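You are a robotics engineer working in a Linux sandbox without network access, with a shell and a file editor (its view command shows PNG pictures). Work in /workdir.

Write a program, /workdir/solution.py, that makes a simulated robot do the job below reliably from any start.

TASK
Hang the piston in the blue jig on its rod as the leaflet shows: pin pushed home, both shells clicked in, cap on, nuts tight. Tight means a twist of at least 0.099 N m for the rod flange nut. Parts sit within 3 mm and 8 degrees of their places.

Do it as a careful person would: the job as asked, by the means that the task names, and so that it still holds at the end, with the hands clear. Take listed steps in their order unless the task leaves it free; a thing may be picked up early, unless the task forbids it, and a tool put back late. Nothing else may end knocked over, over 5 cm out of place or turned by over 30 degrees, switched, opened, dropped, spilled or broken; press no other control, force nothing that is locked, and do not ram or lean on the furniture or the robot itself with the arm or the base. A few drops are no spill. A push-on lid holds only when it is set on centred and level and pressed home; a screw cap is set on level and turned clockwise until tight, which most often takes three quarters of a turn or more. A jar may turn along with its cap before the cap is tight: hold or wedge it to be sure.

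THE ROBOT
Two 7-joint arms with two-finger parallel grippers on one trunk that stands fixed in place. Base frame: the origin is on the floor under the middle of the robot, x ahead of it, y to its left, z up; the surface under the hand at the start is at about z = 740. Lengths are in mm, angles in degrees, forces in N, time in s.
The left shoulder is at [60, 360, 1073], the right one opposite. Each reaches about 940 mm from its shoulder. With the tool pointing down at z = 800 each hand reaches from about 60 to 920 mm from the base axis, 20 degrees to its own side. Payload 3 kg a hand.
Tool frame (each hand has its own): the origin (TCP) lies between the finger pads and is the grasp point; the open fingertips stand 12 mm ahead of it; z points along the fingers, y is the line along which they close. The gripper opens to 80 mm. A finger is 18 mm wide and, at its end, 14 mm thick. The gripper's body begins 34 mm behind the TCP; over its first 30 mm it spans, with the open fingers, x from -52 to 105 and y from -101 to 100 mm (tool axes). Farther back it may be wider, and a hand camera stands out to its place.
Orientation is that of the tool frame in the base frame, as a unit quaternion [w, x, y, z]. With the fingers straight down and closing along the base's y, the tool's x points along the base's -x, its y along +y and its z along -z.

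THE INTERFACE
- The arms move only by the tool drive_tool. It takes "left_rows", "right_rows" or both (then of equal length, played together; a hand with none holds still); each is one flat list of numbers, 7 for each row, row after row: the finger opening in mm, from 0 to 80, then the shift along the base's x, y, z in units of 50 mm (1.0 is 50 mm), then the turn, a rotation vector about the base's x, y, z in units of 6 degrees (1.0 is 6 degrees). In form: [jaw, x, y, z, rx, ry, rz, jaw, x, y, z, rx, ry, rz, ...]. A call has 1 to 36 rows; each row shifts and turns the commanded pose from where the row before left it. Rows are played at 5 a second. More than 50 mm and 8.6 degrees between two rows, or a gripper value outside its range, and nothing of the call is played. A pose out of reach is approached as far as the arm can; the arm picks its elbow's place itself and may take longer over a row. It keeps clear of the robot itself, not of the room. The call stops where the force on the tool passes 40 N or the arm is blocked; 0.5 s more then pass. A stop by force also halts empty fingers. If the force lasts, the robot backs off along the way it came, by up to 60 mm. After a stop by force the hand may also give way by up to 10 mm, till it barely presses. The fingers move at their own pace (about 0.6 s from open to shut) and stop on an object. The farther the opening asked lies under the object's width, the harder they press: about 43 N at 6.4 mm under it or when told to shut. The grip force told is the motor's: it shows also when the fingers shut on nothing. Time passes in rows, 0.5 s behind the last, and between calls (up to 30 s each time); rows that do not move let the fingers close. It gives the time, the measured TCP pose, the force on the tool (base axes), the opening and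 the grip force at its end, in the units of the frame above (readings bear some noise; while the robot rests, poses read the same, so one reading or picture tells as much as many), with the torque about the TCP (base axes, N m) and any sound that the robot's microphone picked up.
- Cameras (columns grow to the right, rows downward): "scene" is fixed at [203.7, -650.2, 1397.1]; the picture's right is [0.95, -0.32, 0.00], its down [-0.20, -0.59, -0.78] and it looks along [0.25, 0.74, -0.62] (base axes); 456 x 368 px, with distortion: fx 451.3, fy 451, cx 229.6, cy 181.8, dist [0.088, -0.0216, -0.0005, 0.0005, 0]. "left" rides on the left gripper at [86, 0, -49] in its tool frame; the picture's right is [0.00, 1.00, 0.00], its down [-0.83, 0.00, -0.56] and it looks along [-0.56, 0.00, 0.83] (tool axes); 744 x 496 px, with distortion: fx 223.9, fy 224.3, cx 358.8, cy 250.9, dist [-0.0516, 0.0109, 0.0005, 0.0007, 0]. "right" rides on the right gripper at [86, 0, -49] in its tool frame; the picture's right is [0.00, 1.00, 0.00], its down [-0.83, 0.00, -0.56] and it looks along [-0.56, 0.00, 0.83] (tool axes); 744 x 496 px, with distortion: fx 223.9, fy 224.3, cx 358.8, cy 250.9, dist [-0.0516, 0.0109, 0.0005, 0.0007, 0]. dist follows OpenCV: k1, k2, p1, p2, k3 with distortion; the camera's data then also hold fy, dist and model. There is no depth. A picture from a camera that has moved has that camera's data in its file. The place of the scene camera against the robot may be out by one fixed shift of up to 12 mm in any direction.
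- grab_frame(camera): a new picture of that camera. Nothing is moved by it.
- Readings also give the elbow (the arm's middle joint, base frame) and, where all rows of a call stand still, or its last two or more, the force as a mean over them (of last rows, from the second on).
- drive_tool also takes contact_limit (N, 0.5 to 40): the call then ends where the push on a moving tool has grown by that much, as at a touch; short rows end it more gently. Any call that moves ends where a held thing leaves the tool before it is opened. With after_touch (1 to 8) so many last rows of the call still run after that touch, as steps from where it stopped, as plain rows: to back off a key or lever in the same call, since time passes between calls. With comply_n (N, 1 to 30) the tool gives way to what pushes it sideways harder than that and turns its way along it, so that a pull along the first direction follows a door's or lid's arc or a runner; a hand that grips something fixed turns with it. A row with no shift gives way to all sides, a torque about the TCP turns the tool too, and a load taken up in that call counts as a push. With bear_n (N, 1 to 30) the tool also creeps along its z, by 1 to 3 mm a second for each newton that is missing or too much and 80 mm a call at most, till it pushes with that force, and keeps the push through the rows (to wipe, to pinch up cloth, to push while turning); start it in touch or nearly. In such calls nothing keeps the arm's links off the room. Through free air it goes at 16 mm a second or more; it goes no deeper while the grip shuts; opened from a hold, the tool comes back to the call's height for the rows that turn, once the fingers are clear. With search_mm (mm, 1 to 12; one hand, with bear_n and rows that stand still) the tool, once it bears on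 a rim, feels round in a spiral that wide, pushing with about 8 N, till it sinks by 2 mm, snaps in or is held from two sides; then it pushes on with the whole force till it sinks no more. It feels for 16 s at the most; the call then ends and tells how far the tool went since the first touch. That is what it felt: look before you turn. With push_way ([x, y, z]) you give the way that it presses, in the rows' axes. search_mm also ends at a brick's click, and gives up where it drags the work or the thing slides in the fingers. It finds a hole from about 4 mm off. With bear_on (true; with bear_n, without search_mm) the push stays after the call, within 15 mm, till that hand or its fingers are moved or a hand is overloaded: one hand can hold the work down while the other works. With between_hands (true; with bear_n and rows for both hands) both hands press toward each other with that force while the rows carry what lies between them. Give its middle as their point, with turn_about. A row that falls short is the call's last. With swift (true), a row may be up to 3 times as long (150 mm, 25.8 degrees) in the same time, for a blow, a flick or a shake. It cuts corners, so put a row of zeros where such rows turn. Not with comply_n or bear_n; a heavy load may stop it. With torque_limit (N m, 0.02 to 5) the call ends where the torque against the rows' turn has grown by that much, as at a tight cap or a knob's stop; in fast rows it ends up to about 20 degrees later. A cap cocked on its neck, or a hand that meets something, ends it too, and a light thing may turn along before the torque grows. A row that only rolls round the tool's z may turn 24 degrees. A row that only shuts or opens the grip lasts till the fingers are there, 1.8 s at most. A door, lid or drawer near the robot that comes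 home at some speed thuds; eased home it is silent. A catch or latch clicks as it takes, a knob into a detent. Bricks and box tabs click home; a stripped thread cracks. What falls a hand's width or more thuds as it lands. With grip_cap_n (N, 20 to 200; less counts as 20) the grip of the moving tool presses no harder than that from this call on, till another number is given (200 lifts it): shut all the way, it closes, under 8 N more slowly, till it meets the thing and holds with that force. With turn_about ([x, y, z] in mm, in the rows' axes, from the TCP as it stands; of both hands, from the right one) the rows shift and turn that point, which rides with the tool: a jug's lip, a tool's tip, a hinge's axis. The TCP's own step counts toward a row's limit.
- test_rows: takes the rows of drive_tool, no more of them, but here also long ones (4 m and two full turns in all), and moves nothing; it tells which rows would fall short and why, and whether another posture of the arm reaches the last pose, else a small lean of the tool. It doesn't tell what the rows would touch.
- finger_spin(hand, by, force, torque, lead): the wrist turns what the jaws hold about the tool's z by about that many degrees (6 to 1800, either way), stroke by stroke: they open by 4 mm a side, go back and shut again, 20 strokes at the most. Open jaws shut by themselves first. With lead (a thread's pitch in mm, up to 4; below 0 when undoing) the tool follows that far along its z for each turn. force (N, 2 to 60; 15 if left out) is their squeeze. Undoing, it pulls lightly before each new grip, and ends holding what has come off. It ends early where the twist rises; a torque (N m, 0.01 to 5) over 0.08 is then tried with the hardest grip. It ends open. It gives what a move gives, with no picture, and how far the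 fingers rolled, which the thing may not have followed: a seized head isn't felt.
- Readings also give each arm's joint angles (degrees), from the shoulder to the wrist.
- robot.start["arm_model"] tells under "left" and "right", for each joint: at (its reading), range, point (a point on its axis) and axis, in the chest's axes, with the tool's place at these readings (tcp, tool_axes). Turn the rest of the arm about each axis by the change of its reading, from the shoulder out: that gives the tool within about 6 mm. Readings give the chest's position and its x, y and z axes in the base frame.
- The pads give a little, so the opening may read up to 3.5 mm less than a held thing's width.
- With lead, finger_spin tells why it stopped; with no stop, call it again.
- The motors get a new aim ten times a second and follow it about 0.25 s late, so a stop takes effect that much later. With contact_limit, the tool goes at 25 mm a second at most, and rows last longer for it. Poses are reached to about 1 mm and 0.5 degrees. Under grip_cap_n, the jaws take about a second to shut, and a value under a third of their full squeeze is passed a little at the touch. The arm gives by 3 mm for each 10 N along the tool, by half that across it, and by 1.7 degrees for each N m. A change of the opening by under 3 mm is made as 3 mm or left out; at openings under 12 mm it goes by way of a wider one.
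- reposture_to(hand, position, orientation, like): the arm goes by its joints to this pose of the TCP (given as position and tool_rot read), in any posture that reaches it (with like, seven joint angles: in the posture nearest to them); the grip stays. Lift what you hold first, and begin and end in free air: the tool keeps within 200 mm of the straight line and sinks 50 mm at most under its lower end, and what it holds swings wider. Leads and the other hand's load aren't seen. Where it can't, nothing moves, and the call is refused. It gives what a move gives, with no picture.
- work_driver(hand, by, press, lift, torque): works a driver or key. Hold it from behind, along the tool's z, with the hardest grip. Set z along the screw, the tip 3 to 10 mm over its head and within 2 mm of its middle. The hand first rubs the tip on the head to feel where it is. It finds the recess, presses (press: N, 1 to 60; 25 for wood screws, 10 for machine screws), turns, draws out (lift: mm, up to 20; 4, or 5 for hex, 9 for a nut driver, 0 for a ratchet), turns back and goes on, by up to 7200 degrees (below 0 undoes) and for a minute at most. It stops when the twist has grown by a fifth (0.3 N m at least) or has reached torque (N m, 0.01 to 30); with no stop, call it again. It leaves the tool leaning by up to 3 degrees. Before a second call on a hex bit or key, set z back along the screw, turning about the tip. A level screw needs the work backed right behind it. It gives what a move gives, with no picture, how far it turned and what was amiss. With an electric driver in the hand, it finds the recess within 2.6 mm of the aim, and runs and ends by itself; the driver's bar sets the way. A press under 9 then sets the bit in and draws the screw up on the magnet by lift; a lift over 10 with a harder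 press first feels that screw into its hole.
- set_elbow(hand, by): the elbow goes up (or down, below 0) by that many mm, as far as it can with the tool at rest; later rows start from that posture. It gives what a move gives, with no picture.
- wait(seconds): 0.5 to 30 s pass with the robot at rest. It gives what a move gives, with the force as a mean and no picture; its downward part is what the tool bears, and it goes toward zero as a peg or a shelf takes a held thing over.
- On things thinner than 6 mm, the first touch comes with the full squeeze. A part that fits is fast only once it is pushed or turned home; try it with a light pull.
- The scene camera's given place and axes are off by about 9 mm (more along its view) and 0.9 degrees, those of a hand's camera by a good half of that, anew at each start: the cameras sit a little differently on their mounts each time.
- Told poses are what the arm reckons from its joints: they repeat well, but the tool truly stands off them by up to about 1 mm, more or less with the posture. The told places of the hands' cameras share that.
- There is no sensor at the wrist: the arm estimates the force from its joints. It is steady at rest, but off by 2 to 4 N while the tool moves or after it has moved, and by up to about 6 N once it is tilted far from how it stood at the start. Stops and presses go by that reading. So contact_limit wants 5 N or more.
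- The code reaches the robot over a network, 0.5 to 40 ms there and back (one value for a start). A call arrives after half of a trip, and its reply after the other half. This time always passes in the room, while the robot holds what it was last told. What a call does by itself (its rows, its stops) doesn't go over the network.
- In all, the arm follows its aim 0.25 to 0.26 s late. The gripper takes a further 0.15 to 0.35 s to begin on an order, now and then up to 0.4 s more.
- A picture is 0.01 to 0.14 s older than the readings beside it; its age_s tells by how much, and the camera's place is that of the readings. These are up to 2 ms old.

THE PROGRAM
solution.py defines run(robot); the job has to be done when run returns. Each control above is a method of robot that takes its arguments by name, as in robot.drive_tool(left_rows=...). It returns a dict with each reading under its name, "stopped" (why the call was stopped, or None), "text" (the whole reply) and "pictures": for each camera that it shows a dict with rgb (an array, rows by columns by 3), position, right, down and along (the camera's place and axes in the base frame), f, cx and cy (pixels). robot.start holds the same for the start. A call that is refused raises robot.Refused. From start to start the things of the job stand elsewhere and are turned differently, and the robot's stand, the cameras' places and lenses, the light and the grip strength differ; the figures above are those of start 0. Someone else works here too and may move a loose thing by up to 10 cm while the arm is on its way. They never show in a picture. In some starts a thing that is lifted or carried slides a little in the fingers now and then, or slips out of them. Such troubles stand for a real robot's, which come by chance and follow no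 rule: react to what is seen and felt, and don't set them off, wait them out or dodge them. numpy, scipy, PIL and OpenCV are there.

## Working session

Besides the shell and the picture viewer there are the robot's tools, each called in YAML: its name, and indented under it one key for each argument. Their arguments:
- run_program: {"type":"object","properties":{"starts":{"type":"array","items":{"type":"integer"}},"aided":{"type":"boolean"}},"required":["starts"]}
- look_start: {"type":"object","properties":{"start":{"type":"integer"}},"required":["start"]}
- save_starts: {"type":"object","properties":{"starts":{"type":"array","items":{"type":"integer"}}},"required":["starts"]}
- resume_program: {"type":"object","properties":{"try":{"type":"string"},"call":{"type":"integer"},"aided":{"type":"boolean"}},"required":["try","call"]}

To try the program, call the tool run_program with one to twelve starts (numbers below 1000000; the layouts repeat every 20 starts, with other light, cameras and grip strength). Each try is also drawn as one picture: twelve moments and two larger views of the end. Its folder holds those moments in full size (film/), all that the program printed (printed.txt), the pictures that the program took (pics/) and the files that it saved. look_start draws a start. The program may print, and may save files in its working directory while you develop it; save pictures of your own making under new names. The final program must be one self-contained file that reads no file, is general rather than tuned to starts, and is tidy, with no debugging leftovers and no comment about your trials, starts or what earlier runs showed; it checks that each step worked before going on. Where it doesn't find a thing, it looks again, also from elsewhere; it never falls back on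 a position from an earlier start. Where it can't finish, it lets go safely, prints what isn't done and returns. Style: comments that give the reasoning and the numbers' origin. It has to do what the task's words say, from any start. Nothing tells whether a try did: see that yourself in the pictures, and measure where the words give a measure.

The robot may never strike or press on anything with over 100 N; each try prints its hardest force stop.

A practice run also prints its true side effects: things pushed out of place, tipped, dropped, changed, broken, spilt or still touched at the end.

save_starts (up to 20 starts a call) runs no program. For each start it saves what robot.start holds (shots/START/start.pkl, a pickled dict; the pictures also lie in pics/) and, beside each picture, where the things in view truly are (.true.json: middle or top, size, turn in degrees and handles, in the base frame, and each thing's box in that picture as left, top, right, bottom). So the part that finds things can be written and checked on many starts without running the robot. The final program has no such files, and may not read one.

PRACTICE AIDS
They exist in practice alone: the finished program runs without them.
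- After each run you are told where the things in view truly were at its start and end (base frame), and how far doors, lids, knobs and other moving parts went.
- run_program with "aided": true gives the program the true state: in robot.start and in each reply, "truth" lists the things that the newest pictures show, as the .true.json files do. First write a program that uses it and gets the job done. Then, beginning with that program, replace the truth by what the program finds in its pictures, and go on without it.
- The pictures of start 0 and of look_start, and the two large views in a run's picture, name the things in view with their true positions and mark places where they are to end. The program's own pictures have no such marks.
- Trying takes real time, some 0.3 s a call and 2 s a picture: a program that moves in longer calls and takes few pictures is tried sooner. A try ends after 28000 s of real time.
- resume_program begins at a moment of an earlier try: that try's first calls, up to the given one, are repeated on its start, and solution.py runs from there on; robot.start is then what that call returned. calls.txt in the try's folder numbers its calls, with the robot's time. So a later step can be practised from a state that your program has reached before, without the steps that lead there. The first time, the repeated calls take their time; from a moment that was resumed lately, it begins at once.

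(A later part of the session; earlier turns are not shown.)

```bash
cd /workdir && cat src/f_*.py
```

```text
# ---------------------------------------------------------------------------------------------
# What is known of the bench
# ---------------------------------------------------------------------------------------------

TOLD_BENCH = 740.0      # the height that the robot's description gives
OVER_ALL = 270.0        # nothing on the bench is taller than the leaflet
BENCH_CORNER = -245, 305        # its front left corner, from the jig
PLACE_WIDTH = 760.0     # from its left edge to the things of the next work place
DOUBTFUL, SURE = 0.33, 0.45     # scores: true fits seldom lie under the one, false over the other
PLAIN = 0.62            # and fits that are askew stay under this
STANDING = (4, 4, 0.01, 0.01, 0.01, 10)     # how far a fit may move a fixture


class Setback(Exception):
    """Something went wrong in a way from which the step can be tried again."""


class Part:
    def __init__(self, name, kind, copper=None):
        self.name, self.kind, self.solid, self.copper = name, kind, kind.solid, copper
        self.body = None    # where it lies, or how it is held; None while it is lost
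        self.last = None    # the point where it was lost
        self.hunches = []       # what looked most like it at the last search, the best first
        self.hemmed_in = []     # points where it could not be gripped
        self.seat = self.route = None   # where it is to go and how, once it is its turn

    @property
    def middle(self):
        return apply(self.body.T, self.solid.middle)

    @property
    def lost_over_seat(self):
        """Then it may have fallen into its place, or part of the way."""
        return (self.body is None and self.last is not None and self.seat is not None and any(
            norm((self.last - apply(body.T, self.solid.middle))[:2]) < 20
            for body in self.seat.landings(self)))

    def lying(self, T, prior):
        level = rz(np.degrees(np.arctan2(T[1, 0], T[0, 0])))
        return Body(self.solid, T, prior, level, self.solid.middle)

    def looks_like(self, body, views, screens):
        """What edges do not tell: the shells' colours, and which way up a nut stands."""
        if self.kind is NUT_KIND and abs(body.T[2, 2]) > 0.9:
            eyes = [view.camera[:3, 3] - body.T[:3, 3] for view in views]
            shares = [six_sidedness(body, view, screens) for view, eye in zip(views, eyes)
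                      if norm(eye) < 260 and angle(eye, (0, 0, 1)) < 25]
            shares = [share for share in shares if share is not None]
            on_head = max(shares) < 0.22 if shares else self.body and self.body.T[2, 2] < -0.9
            return bool(on_head) == (body.T[2, 2] < 0)
        return self.copper is None or self.copper == (warmth(body, views, screens) > 0.16)

    def lose(self, tool=np.eye(4)):
        self.last, self.body = apply(tool, self.middle), None


class Scene:
    """The things that stay where they are (the growing assembly too), and the loose parts."""

    def __init__(self, parts):
        self.floor = TOLD_BENCH + OVER_ALL      # till the jig is found
        self.fixed, self.loose = {}, list(parts)
        self.decoys = deque(maxlen=3)   # what lately passed for a part from afar, but not from near

    def bodies(self, *without):
        known = [*self.fixed.values(), *(part.body for part in self.loose)]
        return [b for b in known if b and b not in without]

    def room(self, *without):
        return Room(self.floor, [b for b in self.bodies(*without) if not b.held])

    def disbelieve(self, part):
        self.decoys.append(part.body)
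        part.lose()

    def beside_jig(self, dx, dy, dz=0.0):
        return self.fixed["jig"].T[:3, 3] + (dx, dy, dz)

    def to_edge(self, points):
        """How far from the bench's front and left edge."""
        return ((points - self.beside_jig(*BENCH_CORNER))[..., :2] * (1, -1)).min(-1)

    def own_share(self, centre, half):
        """The middle and half sizes of a patch, cut to this work place, off the bench's edges."""
        x, y, _ = self.beside_jig(*BENCH_CORNER) + (12, -12, 0)
        ends = np.clip(centre[:2] + np.outer((-1, 1), half), (x, y - PLACE_WIDTH), (np.inf, y))
        return np.r_[ends.mean(0), self.floor], (ends[1] - ends[0]) / 2

    def ground(self, points):
        """The height of the bench under these points, or of the board or the jig's plate."""
        heights = np.full(len(points), self.floor)
        for body, prism in ((b, p) for b in self.fixed.values() for p in b.solid.prisms if p.floor):
            heights[prism.contains(apply(inv(body.T), points)[:, :2])] = self.floor + prism.hi
        return heights

    def risk(self, points):
        """The rough chance of losing a part that falls on this way: it bounces half its height."""
        share = np.maximum(self.to_edge(points), 0) / (points[:, 2] - self.floor)
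        return np.exp(-3 * share ** 2).mean() / 2

    def find_jig(self, view):
        """Look for the jig, roughly, in one picture from high up."""
        centre = 600, view.camera[1, 3], TOLD_BENCH
        search = Search(JIG, [view], [view.uncovered([])], centre, (330, 330), 3.0)
        strength, T = search.places(np.eye(4), range(-20, 21, 4), points=150)[0]
        if strength < 0.18:     # other things on the bench reach 0.17 at most
            return False
        self.floor = TOLD_BENCH
        # Till it is seen, the leaflet is taken to stand as near behind the jig as it can.
        self.fixed = {"jig": Body(JIG, T), "piston": Body(PISTON, T @ shift(0, 0, BORE_HEIGHT)),
                      "leaflet": Body(LEAFLET, shift(125, 0, 0) @ pose(T[:3, 3])),
                      "neighbour": Body(NEIGHBOUR, pose(T[:3, 3]))}
        return True

    def calibrate(self, views):
        """Fit the jig, the piston and the cameras' mounts together.

        The finger pads fix each camera's shift, and the jig seen from all sides its turn.
        """
        mounts = list({id(view.mount): view.mount for view in views}.values())
        pads = Body(pad_solid(views[0].opening), np.eye(4), held=True)
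        jig = Body(JIG, self.fixed["jig"].T, (10, 10, 2, 0.01, 0.01, 3))
        fit([jig, pads], views, (6, 4, 3, 2), [self.fixed["piston"]], mounts)
        # The pictures give the height to about 1 mm; a told height that agrees is the better one.
        if abs(jig.T[2, 3] - TOLD_BENCH) < 3:
            jig.T[2, 3] = TOLD_BENCH
        jig = Body(JIG, jig.T, (3, 3, 0.01, 0.01, 0.01, 1))
        piston = Body(PISTON, jig.T @ shift(0, 0, BORE_HEIGHT), (0.5, 0.5, 0.3, 0.01, 0.01, 1.5))
        fit([jig, piston, pads], views, (3, 2, 1.5), mounts=mounts)
        self.floor = jig.T[2, 3]
        self.fixed.update(jig=jig, piston=piston)
        return min(jig.score, piston.score) > DOUBTFUL

    def find_fixtures(self, views):
        """Find the leaflet, the tray and the pin's board, which the hands have to keep off."""
        for name, solid, centre, half, cell, yaws in (
                ("leaflet", LEAFLET, (180, 0), (150, 200), 4.0, range(-30, 31, 2)),
                ("tray", TRAY, (-20, -100), (260, 440), 3.0, range(0, 180, 4)),
                ("board", BOARD, (-20, -50), (260, 360), 2.5, range(0, 360, 3))):
            screens = self.bodies(self.fixed.get(name))
            masks = [view.uncovered(screens) for view in views]
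            search = Search(solid, views, masks, self.beside_jig(*centre), half, cell)
            found = [(strength, fit([Body(solid, T, STANDING)], views, (5, 3, 2), screens))
                     for strength, T in search.places(np.eye(4), yaws, points=150)]
            best = max(found, key=lambda f: f[0] + f[1].score / 2)[1]
            if best.score > DOUBTFUL:
                self.fixed[name] = best

    def take_stock(self, views):
        """Look in pictures of the whole work place for the fixtures, and for each lost part."""
        self.find_fixtures(views)
        for part in self.loose:
            if part.body is None:
                self.locate(part, views, self.beside_jig(-20, -50), (260, 360))

    def expected(self, part):
        """Where the part is likely to be, each pose with a bonus over what a search finds."""
        guesses = []
        if part.body:
            # In shadow a part may show too few edges for a fit, so a sure one is not given up soon.
            flat, sure = part.body.prior[2] < LEANING[2], part.body.score > SURE
            guesses.append((part.body.again(), (0.04 if flat else -0.06) + 0.08 * sure))
        elif part.lost_over_seat:
            guesses += [(body, 0.04) for body in part.seat.landings(part)]
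        if part.kind is PIN_KIND and "board" in self.fixed:
            # The pin mirrors what is round it, so its edges mislead; its rails are more exact.
            board = self.fixed["board"].T
            guesses += [(Body(PIN, board @ shift(x, 0, 0) @ PIN_ON_BOARD, (4, *[0.01] * 5), board),
                         0.15) for x in range(-15, 16, 5)]
        return guesses

    def merit(self, part, body):
        """The score, made up for a fallen nut: on the bench it gets 0.4, a standing one 0.55."""
        fallen = abs(body.T[2, 2]) < 0.3 and body.T[2, 3] < self.floor + 10
        return body.score + 0.06 * (fallen and part.kind is NUT_KIND and part.last is not None)

    def locate(self, part, views, centre, half):
        """Find the part within half (x, y) of the centre. Returns the find's merit, or 0."""
        if not views:
            return 0.0
        kind, screens = part.kind, [*self.bodies(part.body), *self.decoys]
        masks = [view.uncovered(screens) for view in views]
        patch = self.own_share(centre, half)

        def search(patch, cell, rests, lifts, count, ground=None):
            grid = Search(part.solid, views, masks, *patch, cell, ground)
            # From one turn to the next the part's far end moves by two cells.
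            yaws = np.arange(0, 180, np.degrees(2 * cell / part.solid.radius))
            # Most parts look much the same when turned by half, so both ways get their chance.
            strengths, guesses = zip(*[
                (strength + bonus / 2, (part.lying(T, prior), bonus))
                for (rest, prior, bonus), way in product(rests, (0, 180))
                for strength, T in grid.places(rest, yaws + way, 3, lifts)])
            middles = np.array([apply(body.T, part.solid.middle) for body, _ in guesses])
            # When the whole work place is searched, one false place must not take up all tries.
            handicap = 0.025 * (max(half) > 200)
            return [guesses[k] for k in varied(np.array(strengths), middles, count, handicap)]

        def touches(body):
            return room.tree.query(apply(body.T, part.solid.skin))[0].min() < 6

        def possible(body):
            skin = apply(body.T, part.solid.skin)
            return (skin[:, 2] < self.ground(skin) - 4).mean() < 0.07

        def judge(guesses):
            for body, bonus in guesses:
                # Searched guesses could borrow the edges of other things.
                settle(body, views, screens, masks if bonus < 0.04 else None)
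                if bonus < 0.1 and not (possible(body)
                                        and weakest_side(body, views, screens) > 0.15 * body.score):
                    continue
                if self.merit(part, body) + bonus / 2 <= DOUBTFUL:
                    faint.append(body)
                elif part.looks_like(body, views, screens):
                    # A freer fit always scores better, so leaning needs a cause and a true tilt.
                    idle = body.prior[2] == LEANING[2] and not (
                        touches(body) and kind.off_level(body.T) > 2.5)
                    found.append((self.merit(part, body) + bonus - 0.12 * idle, body))
            found.sort(key=lambda f: -f[0])
            part.hunches = [body for _, body in found] + sorted(faint, key=lambda b: -b.score)

        found, faint, room = [], [], self.room(part.body)
        near = [(body, bonus) for body, bonus in self.expected(part)
                if (np.abs(apply(body.T, part.solid.middle) - centre)[:2] < half).all()]
        # The first way of lying is the usual one, unless the part has been lost.
        level = [(rest.T, rest.prior, -0.04 * (k > 0 and part.last is None))
                 for k, rest in enumerate(kind.rests)]
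        guesses = near + search(patch, kind.cell, level, [0], 8, self.ground)
        judge(guesses)
        for body in part.hunches[:2 * (not found or found[0][0] < SURE)]:
            # Long edges draw the search off some ways of lying, so the best places get them all.
            spot = self.own_share(apply(body.T, part.solid.middle), (5, 5))
            judge(search(spot, kind.cell, level, [0], 8, self.ground))
        if not found or found[0][0] < (PLAIN if touches(found[0][1]) else SURE):
            # It may lean on something. Such fits often catch on wrong edges, and are shaken free.
            leaning = [(T, LEANING, -0.08) for T in [rest.T for rest in kind.rests] + kind.tilts]
            guesses = ([(part.lying(body.T, LEANING), -0.08) for body, _ in guesses[:3]]
                       + search(patch, kind.cell + 1, leaning, range(6), 12))
            judge(guesses)
            best = sorted((body for body, _ in guesses if possible(body)), key=lambda b: -b.score)
            judge([(refit(body, views, screens, TUMBLES, masks, 4), -0.08) for body in best[:3]
                   if 0.25 < body.score < PLAIN and touches(body)])
        if not found:
            return 0.0
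        merit, body = found[0]
        start = apply(body.home, part.solid.skin)[:, 2].min()
        if body.prior[5] >= FLAT[5]:
            body = refit(body, views, screens, NUDGES, masks)
        # The pictures' heights are good to 1 mm; what the part lies on is known better.
        lowest = apply(body.T, part.solid.skin)[:, 2].min()
        body.T[2, 3] += max(self.floor, start if body.prior[2] < 1 else lowest) - lowest
        part.body = body
        return merit
```

```bash
cd /workdir && cat src/h_*.py
```

```text
# ---------------------------------------------------------------------------------------------
# Both arms among the things: getting about, looking, picking up and putting down
# ---------------------------------------------------------------------------------------------

UP = np.array([0, 0, STAND_OFF])
MARGIN = 18.0       # room kept on long moves, whose exact way is the robot's own choice
CEILING = 1220.0    # at this height the hand is over everything, with whatever it holds

# The jaws may come at a hemmed-in part askew (degrees) and off centre (mm): as they close, they
# push it straight and into their middle.
SQUARE_ON = [(0, 0)]
ANY_WAY = list(product((0, -15, 15, -30, 30), (0, -14, 14, -28, 28)))

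Option = namedtuple("Option", "cost arm index tool opened posture")
# What is still to pay from each way of lying; and, for each arm, from each grip by fitting the
# part or by putting it down. `ready` tells of a pose on the bench whether that is the goal.
Route = namedtuple("Route", "to_go finals after ready")


def with_camera_at(point, yaw, tilt):
    """The tool pose that puts the camera there, looking `tilt` more steeply than 56 degrees."""
    return pose(point) @ rz(yaw) @ ry(tilt) @ DOWN @ shift(-86, 0, 49)


def raised(T, z):
    return shift(0, 0, max(z - T[2, 3], 0)) @ T


class Hands:
    def __init__(self, robot, scene):
        readings, self.sounds = dict(robot.start), []
        self.arms = [Arm(robot, side, readings, self.sounds) for side in ("left", "right")]
        self.scene = scene
        self.chosen, self.failed = None, []     # options that led to a setback are shunned

    # ----- choosing among tool poses -----

    def either(self, costs=0):
        """The same costs for both arms."""
        return dict.fromkeys(self.arms, costs)

    def postures(self, chain, room, tools, way):
        """For each pose, a posture with room for the wrist, also backing off, and its strain."""
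        easiest, reached = chain.reach(tools)
        postures, strain = easiest.copy(), np.full(len(tools), np.inf)
        # Another angle of the last joint swings the wrist round the tool, out of something's way.
        for swing in (0, 25, -25, 50, -50):
            i = np.flatnonzero(np.isfinite(reached) & np.isinf(strain))
            if len(i):
                back = tools[i] @ shift(0, 0, -STAND_OFF)
                q, free = chain.inverse(tools[i], easiest[i] + swing * np.eye(7)[6],
                                        15 * bool(swing), ease=False, joints=6)
                behind, backs = chain.inverse(back, q, 8, ease=False)
                above, rises = chain.inverse(pose(UP) @ back, behind, 8, ease=False)
                leaves = chain.inverse(pose(way * (1, 1, 0) + UP) @ tools[i], q, 8, ease=False)[1]
                free &= backs & rises & leaves & (chain.strain(q)[0] < UTMOST)
                for posture in (q, behind, above):
                    free &= room.for_balls(*chain.balls(posture)) > 10
                cost = (2 * chain.strain(q)[0] + chain.strain(above)[0]) / 3 + abs(swing) / 20
                postures[i], strain[i] = q, np.where(free, cost, np.inf)
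        return postures, strain

    def efforts(self, arms, room, tools, shut, opened, way=UP):
        """For each arm, how hard it is to work at each pose (inf: impossible), and the postures.

        The hand needs room there, back along its z, along `way`, and up from the ends of both.
        """
        shut, opened = (np.broadcast_to(x, len(tools)) for x in (shut, opened))
        clear = np.where(hand_height(tools, opened) - room.floor >= TIGHTEST, FAR, 0)
        back = tools @ shift(0, 0, -STAND_OFF)
        tests = [(tools, STAND_OFF), (pose(way / 2) @ tools, 0)] + [
            (shift(0, 0, h) @ end, 0) for end in (pose(way) @ tools, back)
            for h in (0, 30, 60, 100, 150)]
        for poses, swept in tests:
            i = np.flatnonzero(clear >= TIGHTEST)
            clear[i] = np.minimum(clear[i], room.for_hand(poses[i], shut[i], opened[i], swept))
        result = {}
        for arm in arms:
            cost, postures = np.full(len(tools), np.inf), np.zeros((len(tools), 7))
            # Far over on the other side an arm would meet the parked one.
            i = np.flatnonzero((clear >= TIGHTEST) & (arm.sign * tools[:, 1, 3] > -230))
            if len(i):
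                postures[i], strain = self.postures(arm.chain, room, tools[i], way)
                cost[i] = strain + 5 * np.exp(-clear[i] / 5)
            for failure in self.failed:
                if failure.arm is arm:
                    cost += [3 * (np.max(gap(T, failure.tool)) < 10) for T in tools]
            result[arm] = cost, postures
        return result

    def easiest(self, room, tools, costs, shut, opened, way=UP):
        """The cheapest option, or None. `costs` has each pose's own cost for each arm."""
        shut, opened = (np.broadcast_to(x, len(tools)) for x in (shut, opened))
        costs = {arm: np.broadcast_to(cost, len(tools)) + 0.4 * arm.parked
                 for arm, cost in costs.items()}
        untried, best = np.min(list(costs.values()), 0), None
        untried[hand_height(tools, opened) - room.floor < TIGHTEST] = np.inf
        while untried.min() + 1 < (best.cost if best else np.inf):
            i = np.flatnonzero(untried < untried.min() + 2)
            untried[i] = np.inf
            for arm, (effort, postures) in self.efforts(costs, room, tools[i], shut[i], opened[i],
                                                        way).items():
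                total = effort + costs[arm][i]
                k = total.argmin()
                if total[k] < (best.cost if best else np.inf):
                    best = Option(total[k], arm, i[k], tools[i[k]], opened[i[k]], postures[k])
        return best

    def choose(self, purpose, *arguments):
        self.chosen = self.easiest(*arguments)
        if self.chosen is None:
            raise Setback(f"there is no room to {purpose}")
        return self.chosen

    # ----- getting about -----

    def rings(self, start, end):
        """Ways round the jig between two points, each by three more."""
        centre, line = self.scene.beside_jig(0, 0), np.linspace(start, end, 11)
        out, back = unit((line[[2, 8]] - centre) * (1, 1, 0))
        return [np.c_[(centre + radius * np.array([out, side * unit(out + back), back]))[:, :2],
                      line[::5, 2]] for radius in (120, 160, 200, 240) for side in (1, -1)]

    def hop(self, arm, goal, posture):
        """Go straight if the goal is near, else up, across by the joints, and down again."""
        room, start, chain = self.scene.room(), arm.aim, arm.chain
        levels = np.arange(min(start[2, 3], goal[2, 3], CEILING - 1), CEILING, 25)
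        ups, overs = (np.array([raised(T, z) for z in levels]) for T in (start, goal))
        q_ups, up = chain.inverse(ups, np.tile(arm.joints, (len(levels), 1)), 25, ease=False)
        q_overs, over = chain.inverse(overs, np.tile(posture, (len(levels), 1)), 25, ease=False)
        ends = arm.clearance(room, np.array([start, goal]))
        wrist = room.for_balls(*chain.balls(np.linspace(arm.joints, q_overs[0], 6)))
        if (np.abs(q_overs[0] - arm.joints).max() < 35 and wrist.min() > min(8, wrist[0] - 1)
                and arm.clearance(room, between(start, goal)) > min(8, ends - 1)):
            arm.glide(goal)
            return True

        def hazard(way):
            k, vias = way
            corners = np.vstack([ups[k, :3, 3], *vias, overs[k, :3, 3]])
            points = np.vstack(np.linspace(corners[:-1], corners[1:], 5))
            return self.scene.risk(points) + (norm(np.diff(corners, axis=0)).sum()
                                              + 50 * k + 50 * len(vias)) / 15000

        ways = [(k, []) for k in np.flatnonzero(up & over)]
        if arm.part:    # is kept low where the bench ends, and rather taken round the jig than over
            ways += [(k, ring) for k, _ in ways[:8]
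                     for ring in self.rings(ups[k, :3, 3], overs[k, :3, 3])]
            ways.sort(key=hazard)
        for k, vias in ways:
            knots = np.linspace(q_ups[k], q_overs[k], len(vias))
            if len(vias):
                tools = chain.forward(knots)[0]
                tools[:, :3, 3] = vias
                if arm.clearance(room, np.array([ups[k], *tools, overs[k]])) < MARGIN:
                    continue
                knots, there = chain.inverse(tools, knots, 25, ease=False)
                if not there.all():
                    continue
            knots = [q_ups[k], *knots, q_overs[k]]
            stops = np.array(knots[:1] + [q for a, b in zip(knots, knots[1:])
                                          for q in chain.course(a, b)[1:]])
            q = np.vstack([spaced(a, b, 4) for a, b in zip(stops, stops[1:])])
            if (room.for_balls(*chain.balls(q)).min() > 10
                    and arm.clearance(room, chain.forward(q)[0]) > MARGIN):
                if ups[k][2, 3] > start[2, 3]:
                    arm.glide(ups[k])
                    if np.abs(arm.joints - q_ups[k]).max() > 15:    # it picked another elbow
                        return self.hop(arm, goal, posture)
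                tools = [*chain.forward(stops)[0][1:-1], overs[k]]
                if not all(arm.swing(tool, q) for tool, q in zip(tools, stops[1:])):
                    # With its elbow swung far out the robot finds few ways by the joints.
                    arm.call("set_elbow", hand=arm.side, by=100)
                    return False
                if overs[k][2, 3] > goal[2, 3]:
                    arm.glide(goal)
                return True
        return False

    def travel(self, arm, goal, posture=None):
        """Bring the arm to a free pose; the other one makes way."""
        for other in self.arms:
            if other is not arm:
                self.park(other)
        self.move(arm, goal, posture)
        arm.parked = False

    def doorstep(self, arm, T, posture):
        """A pose and posture beside T from which the arm can rise over everything, or None."""
        room, chain = self.scene.room(), arm.chain
        steps = np.array([shift(x, y, z) @ T for r in (70, 140) for z in (0, 40)
                          for x, y in circle(r, n=8)])
        tops = np.array([raised(step, room.floor + OVER_ALL) for step in steps])
        q, there = chain.inverse(steps, np.tile(posture, (len(steps), 1)), 25, ease=False)
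        q_tops, rises = chain.inverse(tops, q, 25, ease=False)
        least = min(8, arm.clearance(room, T[None]) - 1)
        for k in np.argsort(chain.strain(q)[0] + chain.strain(q_tops)[0]):
            tools = np.vstack([between(T, steps[k]), between(steps[k], tops[k], 25)])
            if (there[k] and rises[k] and arm.clearance(room, tools) > least
                    and room.for_balls(*chain.balls(np.linspace(posture, q[k], 6))).min() > 8):
                return steps[k], q[k]
        return None

    def move(self, arm, goal, posture=None):
        """Hop there; else by way of a pose in the open, with a step aside at either end."""
        arm.parked = False
        if posture is None:
            posture = arm.chain.reach(goal[None])[0][0]
        if self.hop(arm, goal, posture):
            return
        neutral = shift(420, arm.sign * 200, 1080) @ DOWN
        in_the_open = neutral, arm.chain.reach(neutral[None])[0][0]
        if not self.hop(arm, *in_the_open) and (out := self.doorstep(arm, arm.aim, arm.joints)):
            arm.glide(out[0])
            self.hop(arm, *in_the_open)
        if not self.hop(arm, goal, posture):
            door = self.doorstep(arm, goal, posture)
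            if not (door and self.hop(arm, *door)):
                raise Setback(f"there is no clear way for the {arm.side} arm")
            arm.glide(goal)

    def spread(self, arm, opening):
        """Set the jaws of an empty hand; from higher up, if they would meet something here."""
        room, (shut, opened) = self.scene.room(), sorted((arm.width, opening))
        for _ in range(3):
            tool = arm.aim[None]
            if room.for_hand(tool, shut, opened)[0] < min(arm.clearance(room, tool) - 0.5, 8):
                arm.glide(pose(UP / 2) @ arm.aim)
        arm.set_jaw(opening)

    def park(self, arm):
        if not arm.parked:
            self.move(arm, shift(300, arm.sign * 660, 990) @ DOWN)
            arm.parked = True

    # ----- looking -----

    def inspect(self, arm, near, posture, point):
        """Come to the pose by way of two that see the point from beside and from straight above.

        Returns the pictures from these poses, as far as there is room for them.
        """
        room, stops = self.scene.room(), []
        camera = near @ inv(arm.tool_in_camera)
        sides = [pose(point) @ rz(a) @ pose(-point) for a in (40, -40, 25, -25)]
        overs = [pose((point - camera[:3, 3]) * (share, share, 0)) for share in (1, 0.7)]
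        slanted = angle(camera[:3, 3] - point, UP) > 25 and angle(camera[:3, 2], -UP) < 42
        for moves in [sides] + [overs] * (slanted and not arm.part):
            tools = np.array([shift(0, 0, h) @ move @ near for h in (10, 35, 70) for move in moves])
            q, there = arm.chain.inverse(tools, np.tile(posture, (len(tools), 1)), 25, ease=False)
            there &= room.for_balls(*arm.chain.balls(q)) > 10
            # With joints near their ends, or an elbow nearly straight, the arm would fall short.
            there &= (arm.chain.strain(q)[0] < UTMOST) & (q[:, 3] > 40)
            stops += islice((stop for stop in zip(tools[there], q[there]) if arm.clearance(
                room, between(pose(4 * UP) @ stop[0], stop[0], 25)) > 10), 1)
        views = []
        for stop in (*stops, (near, posture)):
            self.travel(arm, *stop)
            views.append(arm.look())
        return views

    def survey(self):
        """Pictures of the whole work place, five with each hand, from over the tallest things."""
        views = []
        for arm, dy in zip(self.arms, (0, -60)):    # more of the parts lie to the right
            self.spread(arm, 80)
            for x, y, z, yaw, tilt in ((-110, 50, 280, 0, 20), (-110, 200, 280, 0, 20),
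                                       (20, 210, 280, -60, 20), (20, 70, 290, -110, 25),
                                       (-20, 110, 280, -30, 0)):
                point = self.scene.beside_jig(x, arm.sign * y + dy, z)
                tool = with_camera_at(point, arm.sign * yaw, tilt)
                # A far pose is drawn in till the arm can rise from it with its elbow still bent.
                tools = np.array([shift(-back, 0, 0) @ tool for back in range(0, 300, 20)])
                postures, strain = arm.chain.reach(pose(2 * UP) @ tools)
                self.travel(arm, tools[np.argmax(np.isfinite(strain) & (postures[:, 3] > 45))])
                views.append(arm.look())
        return views

    def look_around(self, point):
< truncated lines 282-312 >
...      part.body = None

        if part.lost_over_seat:
            look(np.r_[part.last[:2], part.seat.at(0)[2, 3]], 150)
        if part.last is not None:
            look(np.r_[part.last[:2], scene.floor + 10], 150)
        if max(finds) < SURE:
            scene.take_stock(self.survey())
            part.body, points = None, []
            for body in part.hunches:
                point = apply(body.T, part.solid.middle)
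                if len(points) < 3 and all(norm(point - other) > 50 for other in points):
                    points.append(point)
                    look(point, 60, body)
        part.body = finds[max(finds)]
        if part.lost_over_seat and part.seat.hides:
            part.body = part.seat.landings(part)[0]
        if part.body is None:
            scene.decoys.clear()
            raise Setback(f"the {part.name} was not found")

    def confirm(self, part, views):
        """Find the part again in near pictures; someone may have moved it by up to 100 mm."""
        body, locate = part.body, partial(self.scene.locate, part, views, part.middle)
        if not locate((25, 25)) and locate((130, 130)) < SURE:
            part.body = body
            self.scene.disbelieve(part)
            raise Setback(f"the {part.name} is no longer where it was seen")

    def check_grip(self, arm, views):
        """Fit the held part anew, and tell whether it is seen to hang in a way that the pads allow.

        Only a clearly better fit shows that it slid between them.
        """
        body, screens = arm.part.body, self.scene.bodies(arm.part.body)
        loose = Body(body.solid, body.T, SLID, pivot=body.pivot, held=True)
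        slides = [(x, 0, z, 0, 0, 0) for r in (3.5, 7) for x, z in arc(r, 0, 135, 4)]
        swings = [(0, 0, 0, 0, a, 0) for a in (10, 20)]
        slid = refit(loose, views, screens, slides + swings, rounds=3)
        stayed = refit(body, views, screens)
        if slid.score > max(stayed.score + (0.15 if slid.score > SURE else 0.25), DOUBTFUL):
            arm.part.body = slid
        elif stayed.score > DOUBTFUL:
            arm.part.body = stayed
        return max(slid.score, stayed.score) > 0.8 * DOUBTFUL     # the fingers hide much of it

    # ----- picking up and putting down -----

    def best_grip(self, part, T, route, ways=SQUARE_ON, stay=None, room=None):
        """The cheapest way to take the part from the pose T; better still near the pose `stay`."""
        kind, room = part.kind, room or self.scene.room(part.body)
        itself = Room(-np.inf, [Body(part.solid, T)])
        skin = apply(T, part.solid.skin[::3])
        onward = {arm: np.minimum(route.finals[arm], route.after) for arm in self.arms}
        usable = np.isfinite(np.min(list(onward.values()), 0)) & kind.off_bench(
            shift(0, 0, -room.floor) @ T, kind.slack)
        choices = []
        for k, (askew, off) in product(np.flatnonzero(usable), ways):
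            square = T @ kind.grips[k]
            tool = pose(square[:3, 3], rz(askew) @ square) @ shift(0, off, 0)
            opened = kind.width[k] + kind.slack[k] + 2 * abs(off) + abs(askew) / 3
            extra = 0
            if askew or off:
                pushed = apply(tool @ inv(square), skin)
                # A shell's thin end would be pushed aside, or stay askew between the pads.
                if (kind is SHELL_KIND and kind.final[k] or opened > 80
                        or itself.for_hand(tool[None], opened, opened, STAND_OFF)[0] < 3
                        or room.tree.query(pushed, distance_upper_bound=3)[0].min() < 3):
                    continue
                extra = 3 + (abs(askew) + abs(off)) / 8
            choices.append((k, tool, opened, MOVE + kind.cost[k] + extra))
        if not choices:
            return None
        index, tools, opened, cost = map(np.array, zip(*choices))
        costs = {arm: cost + onward[arm][index] for arm in self.arms}
        if stay:
            costs[stay.arm] -= [1.5 * (np.max(gap(tool, stay.tool)) < 14) for tool in tools]
        option = self.easiest(room, tools, costs, kind.width[index], opened)
        return option and option._replace(index=index[option.index])

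    def approach(self, part, route):
        """Stand off the part, ready to grip it, if there is room; near pictures may change that."""
        if self.best_grip(part, part.body.T, route, ANY_WAY) is None:
            self.confirm(part, self.look_around(part.middle))
        before = None
        for _ in range(4):
            option = self.chosen = self.best_grip(part, part.body.T, route, ANY_WAY, before)
            if option is None:
                return None
            self.spread(option.arm, option.opened)
            if before and before.arm is option.arm and np.max(gap(option.tool, before.tool)) < 15:
                return option
            before, stand_off = option, option.tool @ shift(0, 0, -STAND_OFF)
            self.confirm(part, self.inspect(option.arm, stand_off, option.posture, part.middle))
        if part.body.score < SURE:
            self.scene.disbelieve(part)
        raise Setback(f"the pictures of the {part.name} disagree")

    def drag(self, part, route):
        """Draw a part that cannot be gripped along the bench, under one open fingertip."""
        T, room = part.body.T, self.scene.room(part.body)
        skin = apply(T, part.solid.skin)
        # The finger has to bear over what the part stands on, or that would only rock.
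        plan = (skin @ part.body.frame)[:, :2]
        foot = plan[skin[:, 2] < skin[:, 2].min() + 1]
        top = skin[((plan > foot.min(0) - 2) & (plan < foot.max(0) + 2)).all(1)]
        top, points = top[top[:, 2] > top[:, 2].max() - 1], []
        while len(top):
            patch = norm(top - top[0]) < 16
            points.append(top[patch].mean(0))
            top = top[~patch]
        # A leaning finger bears with the lower edge of its tip, whose middle is 47 mm off the TCP.
        tools = np.array([pose(point) @ rz(yaw) @ ry(180 + lean)
                          @ shift(7 * np.sign(lean), side, -12.2 - 0.03 * abs(lean))
                          for point in points for yaw in range(0, 360, 20)
                          for lean in (0, -18, 18, 35) for side in (-47, 47)])
        costs = np.repeat(norm(np.array(points) - part.middle) / 20, len(tools) // len(points))
        least = min(room.tree.query(skin)[0].min(), 3) - 0.5

        def hardship(way):
            then, end = self.best_grip(part, pose(way) @ T, route), part.middle + way
            if then:
                return then.cost + norm(way) / 30
            return 300 + 200 * sum(norm(end - p) < 40 for p in part.hemmed_in) - room.tree.query(
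                end + UP)[0]

        ways = [way for length in (60, 110) for way in np.c_[circle(length, n=16), np.zeros(16)]
                if self.scene.to_edge(part.middle + way) > 42
                and room.tree.query(skin + spaced(0 * way, way, 6)[:, None])[0].min() > least]
        for way in sorted(ways, key=hardship):
            option = self.easiest(room, tools, self.either(costs), 80, 80, way)
            if option:
                break
        else:
            raise Setback(f"there is no room to take the {part.name}")
        self.chosen, arm, before = option, option.arm, part.middle
        part.hemmed_in.append(before)
        self.spread(arm, 80)
        stand_off = option.tool @ shift(0, 0, -STAND_OFF)
        self.confirm(part, self.inspect(arm, stand_off, option.posture, before))
        if norm(part.middle - before) < 6:
            goal = pose(part.middle - before) @ option.tool
            arm.way_out = stand_off
            # The arm gives by 3 mm for 10 N, so it is sent well under the part's top.
            if arm.creep(shift(0, 0, 3) @ goal) or arm.creep(shift(0, 0, -9) @ goal, step=1):
                part.lose(pose(way))
                arm.way_out = pose(way + UP) @ goal
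                arm.line(pose(way) @ arm.aim, 5, bear_n=5, push_way=[0, 0, -1])
            arm.withdraw()

    def pick(self, part, option):
        arm, width = option.arm, part.kind.width[option.index]
        arm.way_out = option.tool @ shift(0, 0, -STAND_OFF)
        arm.glide(arm.way_out)
        arm.creep(option.tool)
        # Should this grip fail, the part has to be found afresh.
        doubtful, part.body.score = part.body.score < DOUBTFUL + 0.03, 0.0
        if gap(arm.tool, option.tool)[0] > 3:
            raise Setback(f"the fingers met something on their way to the {part.name}")
        arm.set_jaw(0)
        # The pads give, so the opening may read up to 3.5 mm less than the part's width.
        if not max(width - 4, 0.4) < arm.width < width + 2.5:
            if doubtful and arm.width < 1:
                self.scene.disbelieve(part)
            arm.set_jaw(option.opened)
            raise Setback(f"the fingers missed the {part.name}")
        # The closing pads have centred and squared the part; the rest of the miss stays.
        grip = part.kind.grips[option.index]
        miss = inv(arm.tool) @ part.body.T @ grip
        held = shift(miss[0, 3], 0, miss[2, 3]) @ ry(turn_of(miss)[1]) @ inv(grip)
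        # How high and how level it lay is known better than where it lay along the pads.
        level = ry(np.degrees(np.arctan2(arm.tool[2, 0], arm.tool[2, 2])))
        prior = HELD if part.body.prior[2] < 1 else SLID
        part.body = Body(part.solid, held, prior, level, grip[:3, 3], held=True)
        arm.part, arm.grip, arm.held_width = part, grip, arm.width
        arm.way_out = pose(UP) @ arm.aim
        arm.withdraw()

    def spots(self, part, near):
        """Free places on the bench, the roomy and near ones first."""
        grid = np.array([self.scene.beside_jig(x, y) for x in range(-170, 111, 20)
                         for y in range(-290, 216, 20)])
        points = self.scene.room().points
        free = cKDTree(points[:, :2]).query(grid[:, :2])[0]
        free -= part.solid.radius
        cost = norm((grid - near)[:, :2]) / 150 + 4 * np.exp(-free / 35)
        cost[free < 15] = np.inf
        while np.isfinite(cost.min()):
            spot = grid[cost.argmin()]
            cost[norm(grid - spot) < 55] = np.inf
            yield spot

    def peril(self, arm, room, goal, posture):
        """About the risk of carrying the held part there, as low as the turning hand allows."""
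        tools = arm.chain.forward(np.linspace(arm.joints, posture, 9))[0]
        tools[:, :3, 3] = np.linspace(arm.aim[:3, 3], goal[:3, 3], 9)
        for _ in range(5):
            if arm.clearance(room, tools) > MARGIN:
                break
            tools[:, 2, 3] += 40
        return self.scene.risk(tools[:, :3, 3])

    def plan_drop(self, arm, route):
        """Where and how to let the held part go, so that it can be taken well from there."""
        part, room, best = arm.part, self.scene.room(), None
        opened = arm.width + LET_GO
        ways = [(route.to_go[k] + cost, T @ twin, rest, height)
                for k, rest in enumerate(part.kind.rests) for T, height, cost in rest.drops
                for twin in part.kind.twins]
        over_bench = hand_height(np.array([way[1] for way in ways]) @ inv(part.body.T), opened)
        # A part that has slid in the fingers may have to be let go a little over the bench.
        lifts = np.maximum(TIGHTEST + 0.1 - over_bench, 0)
        costs = np.array([way[0] for way in ways]) + 4 * np.maximum(lifts - 2, 0)
        for way in np.argsort(costs)[:4]:
            _, T, rest, height = ways[way]
            for count, spot in enumerate(islice(self.spots(part, arm.tool[:3, 3]), 10)):
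                if best and best[0] < costs[way] + 4 + 0.7 * count:
                    break
                places = np.array([pose(spot) @ rz(yaw) for yaw in range(0, 360, 20)])
                poses = places @ shift(0, 0, lifts[way]) @ T
                tools = poses @ inv(part.body.T)
                effort, postures = self.efforts([arm], room, tools, arm.width, opened)[arm]
                for k in np.flatnonzero(np.isfinite(effort)):
                    effort[k] += 25 * self.peril(arm, room, pose(UP) @ tools[k], postures[k])
                for k in np.argsort(effort)[:min(5, np.isfinite(effort).sum())]:
                    lies = places[k] @ rest.T
                    then = None if route.ready(lies) else self.best_grip(part, lies, route)
                    total = effort[k] + 0.3 * count + costs[way] - ways[way][0] + (
                        0 if route.ready(lies) else then.cost if then else 100)
                    if not best or total < best[0]:
                        option = Option(total, arm, k, tools[k], opened, postures[k])
                        best = total, option, poses[k], part.lying(lies, rest.prior), height
        if not best:
            raise Setback(f"there is no room to put the {part.name} down")
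        return best[1:]

    def put_down(self, arm):
        part = arm.part
        self.chosen, drop, lying, height = self.plan_drop(arm, part.route)
        self.travel(arm, pose(UP) @ self.chosen.tool, self.chosen.posture)
        self.check_grip(arm, [arm.look()])
        goal = drop @ inv(part.body.T)
        arm.way_out = pose(UP) @ goal
        arm.glide(pose(UP * 0.6) @ goal)
        # A part that is to stand on the bench is taken 4 mm on, slowly, till it is felt to.
        if not arm.creep(shift(0, 0, 0 if height else 4) @ goal) and not height:
            arm.creep(shift(0, 0, -4) @ goal, step=1)
        self.let_go(arm, lying)

    def let_go(self, arm, body):
        arm.part.body, arm.part = body, None
        arm.set_jaw(arm.width + LET_GO)
        arm.way_out = arm.aim @ shift(0, 0, -STAND_OFF)
        arm.withdraw()

    def fetch(self, part, route, done):
        """Shift and turn the part till `done` says so, or an arm holds it by a grip to fit it."""
        part.route = route
        for _ in range(8):
            if part.body is None:
                self.find(part)
            if done():
                return None
            option = self.approach(part, route)
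            if done():
                return None
            if option is None:
                self.drag(part, route)
                continue
            self.pick(part, option)
            if route.finals[option.arm][option.index] < route.after[option.index]:
                return option.arm
            self.put_down(option.arm)
        raise Setback(f"the {part.name} would not lie as it should")

    def lay_out(self, part, to_go, after, ready):
        """Shift and turn the part till `ready` holds of its pose on the bench."""
        never = self.either(np.full(len(after), np.inf))
        self.fetch(part, Route(to_go, never, after, ready), lambda: ready(part.body.T))

    def recover(self):
        """Get the hands free and empty, should a setback have left them otherwise."""
        for arm in self.arms:
            arm.withdraw()
            if arm.part:
                self.put_down(arm)
```

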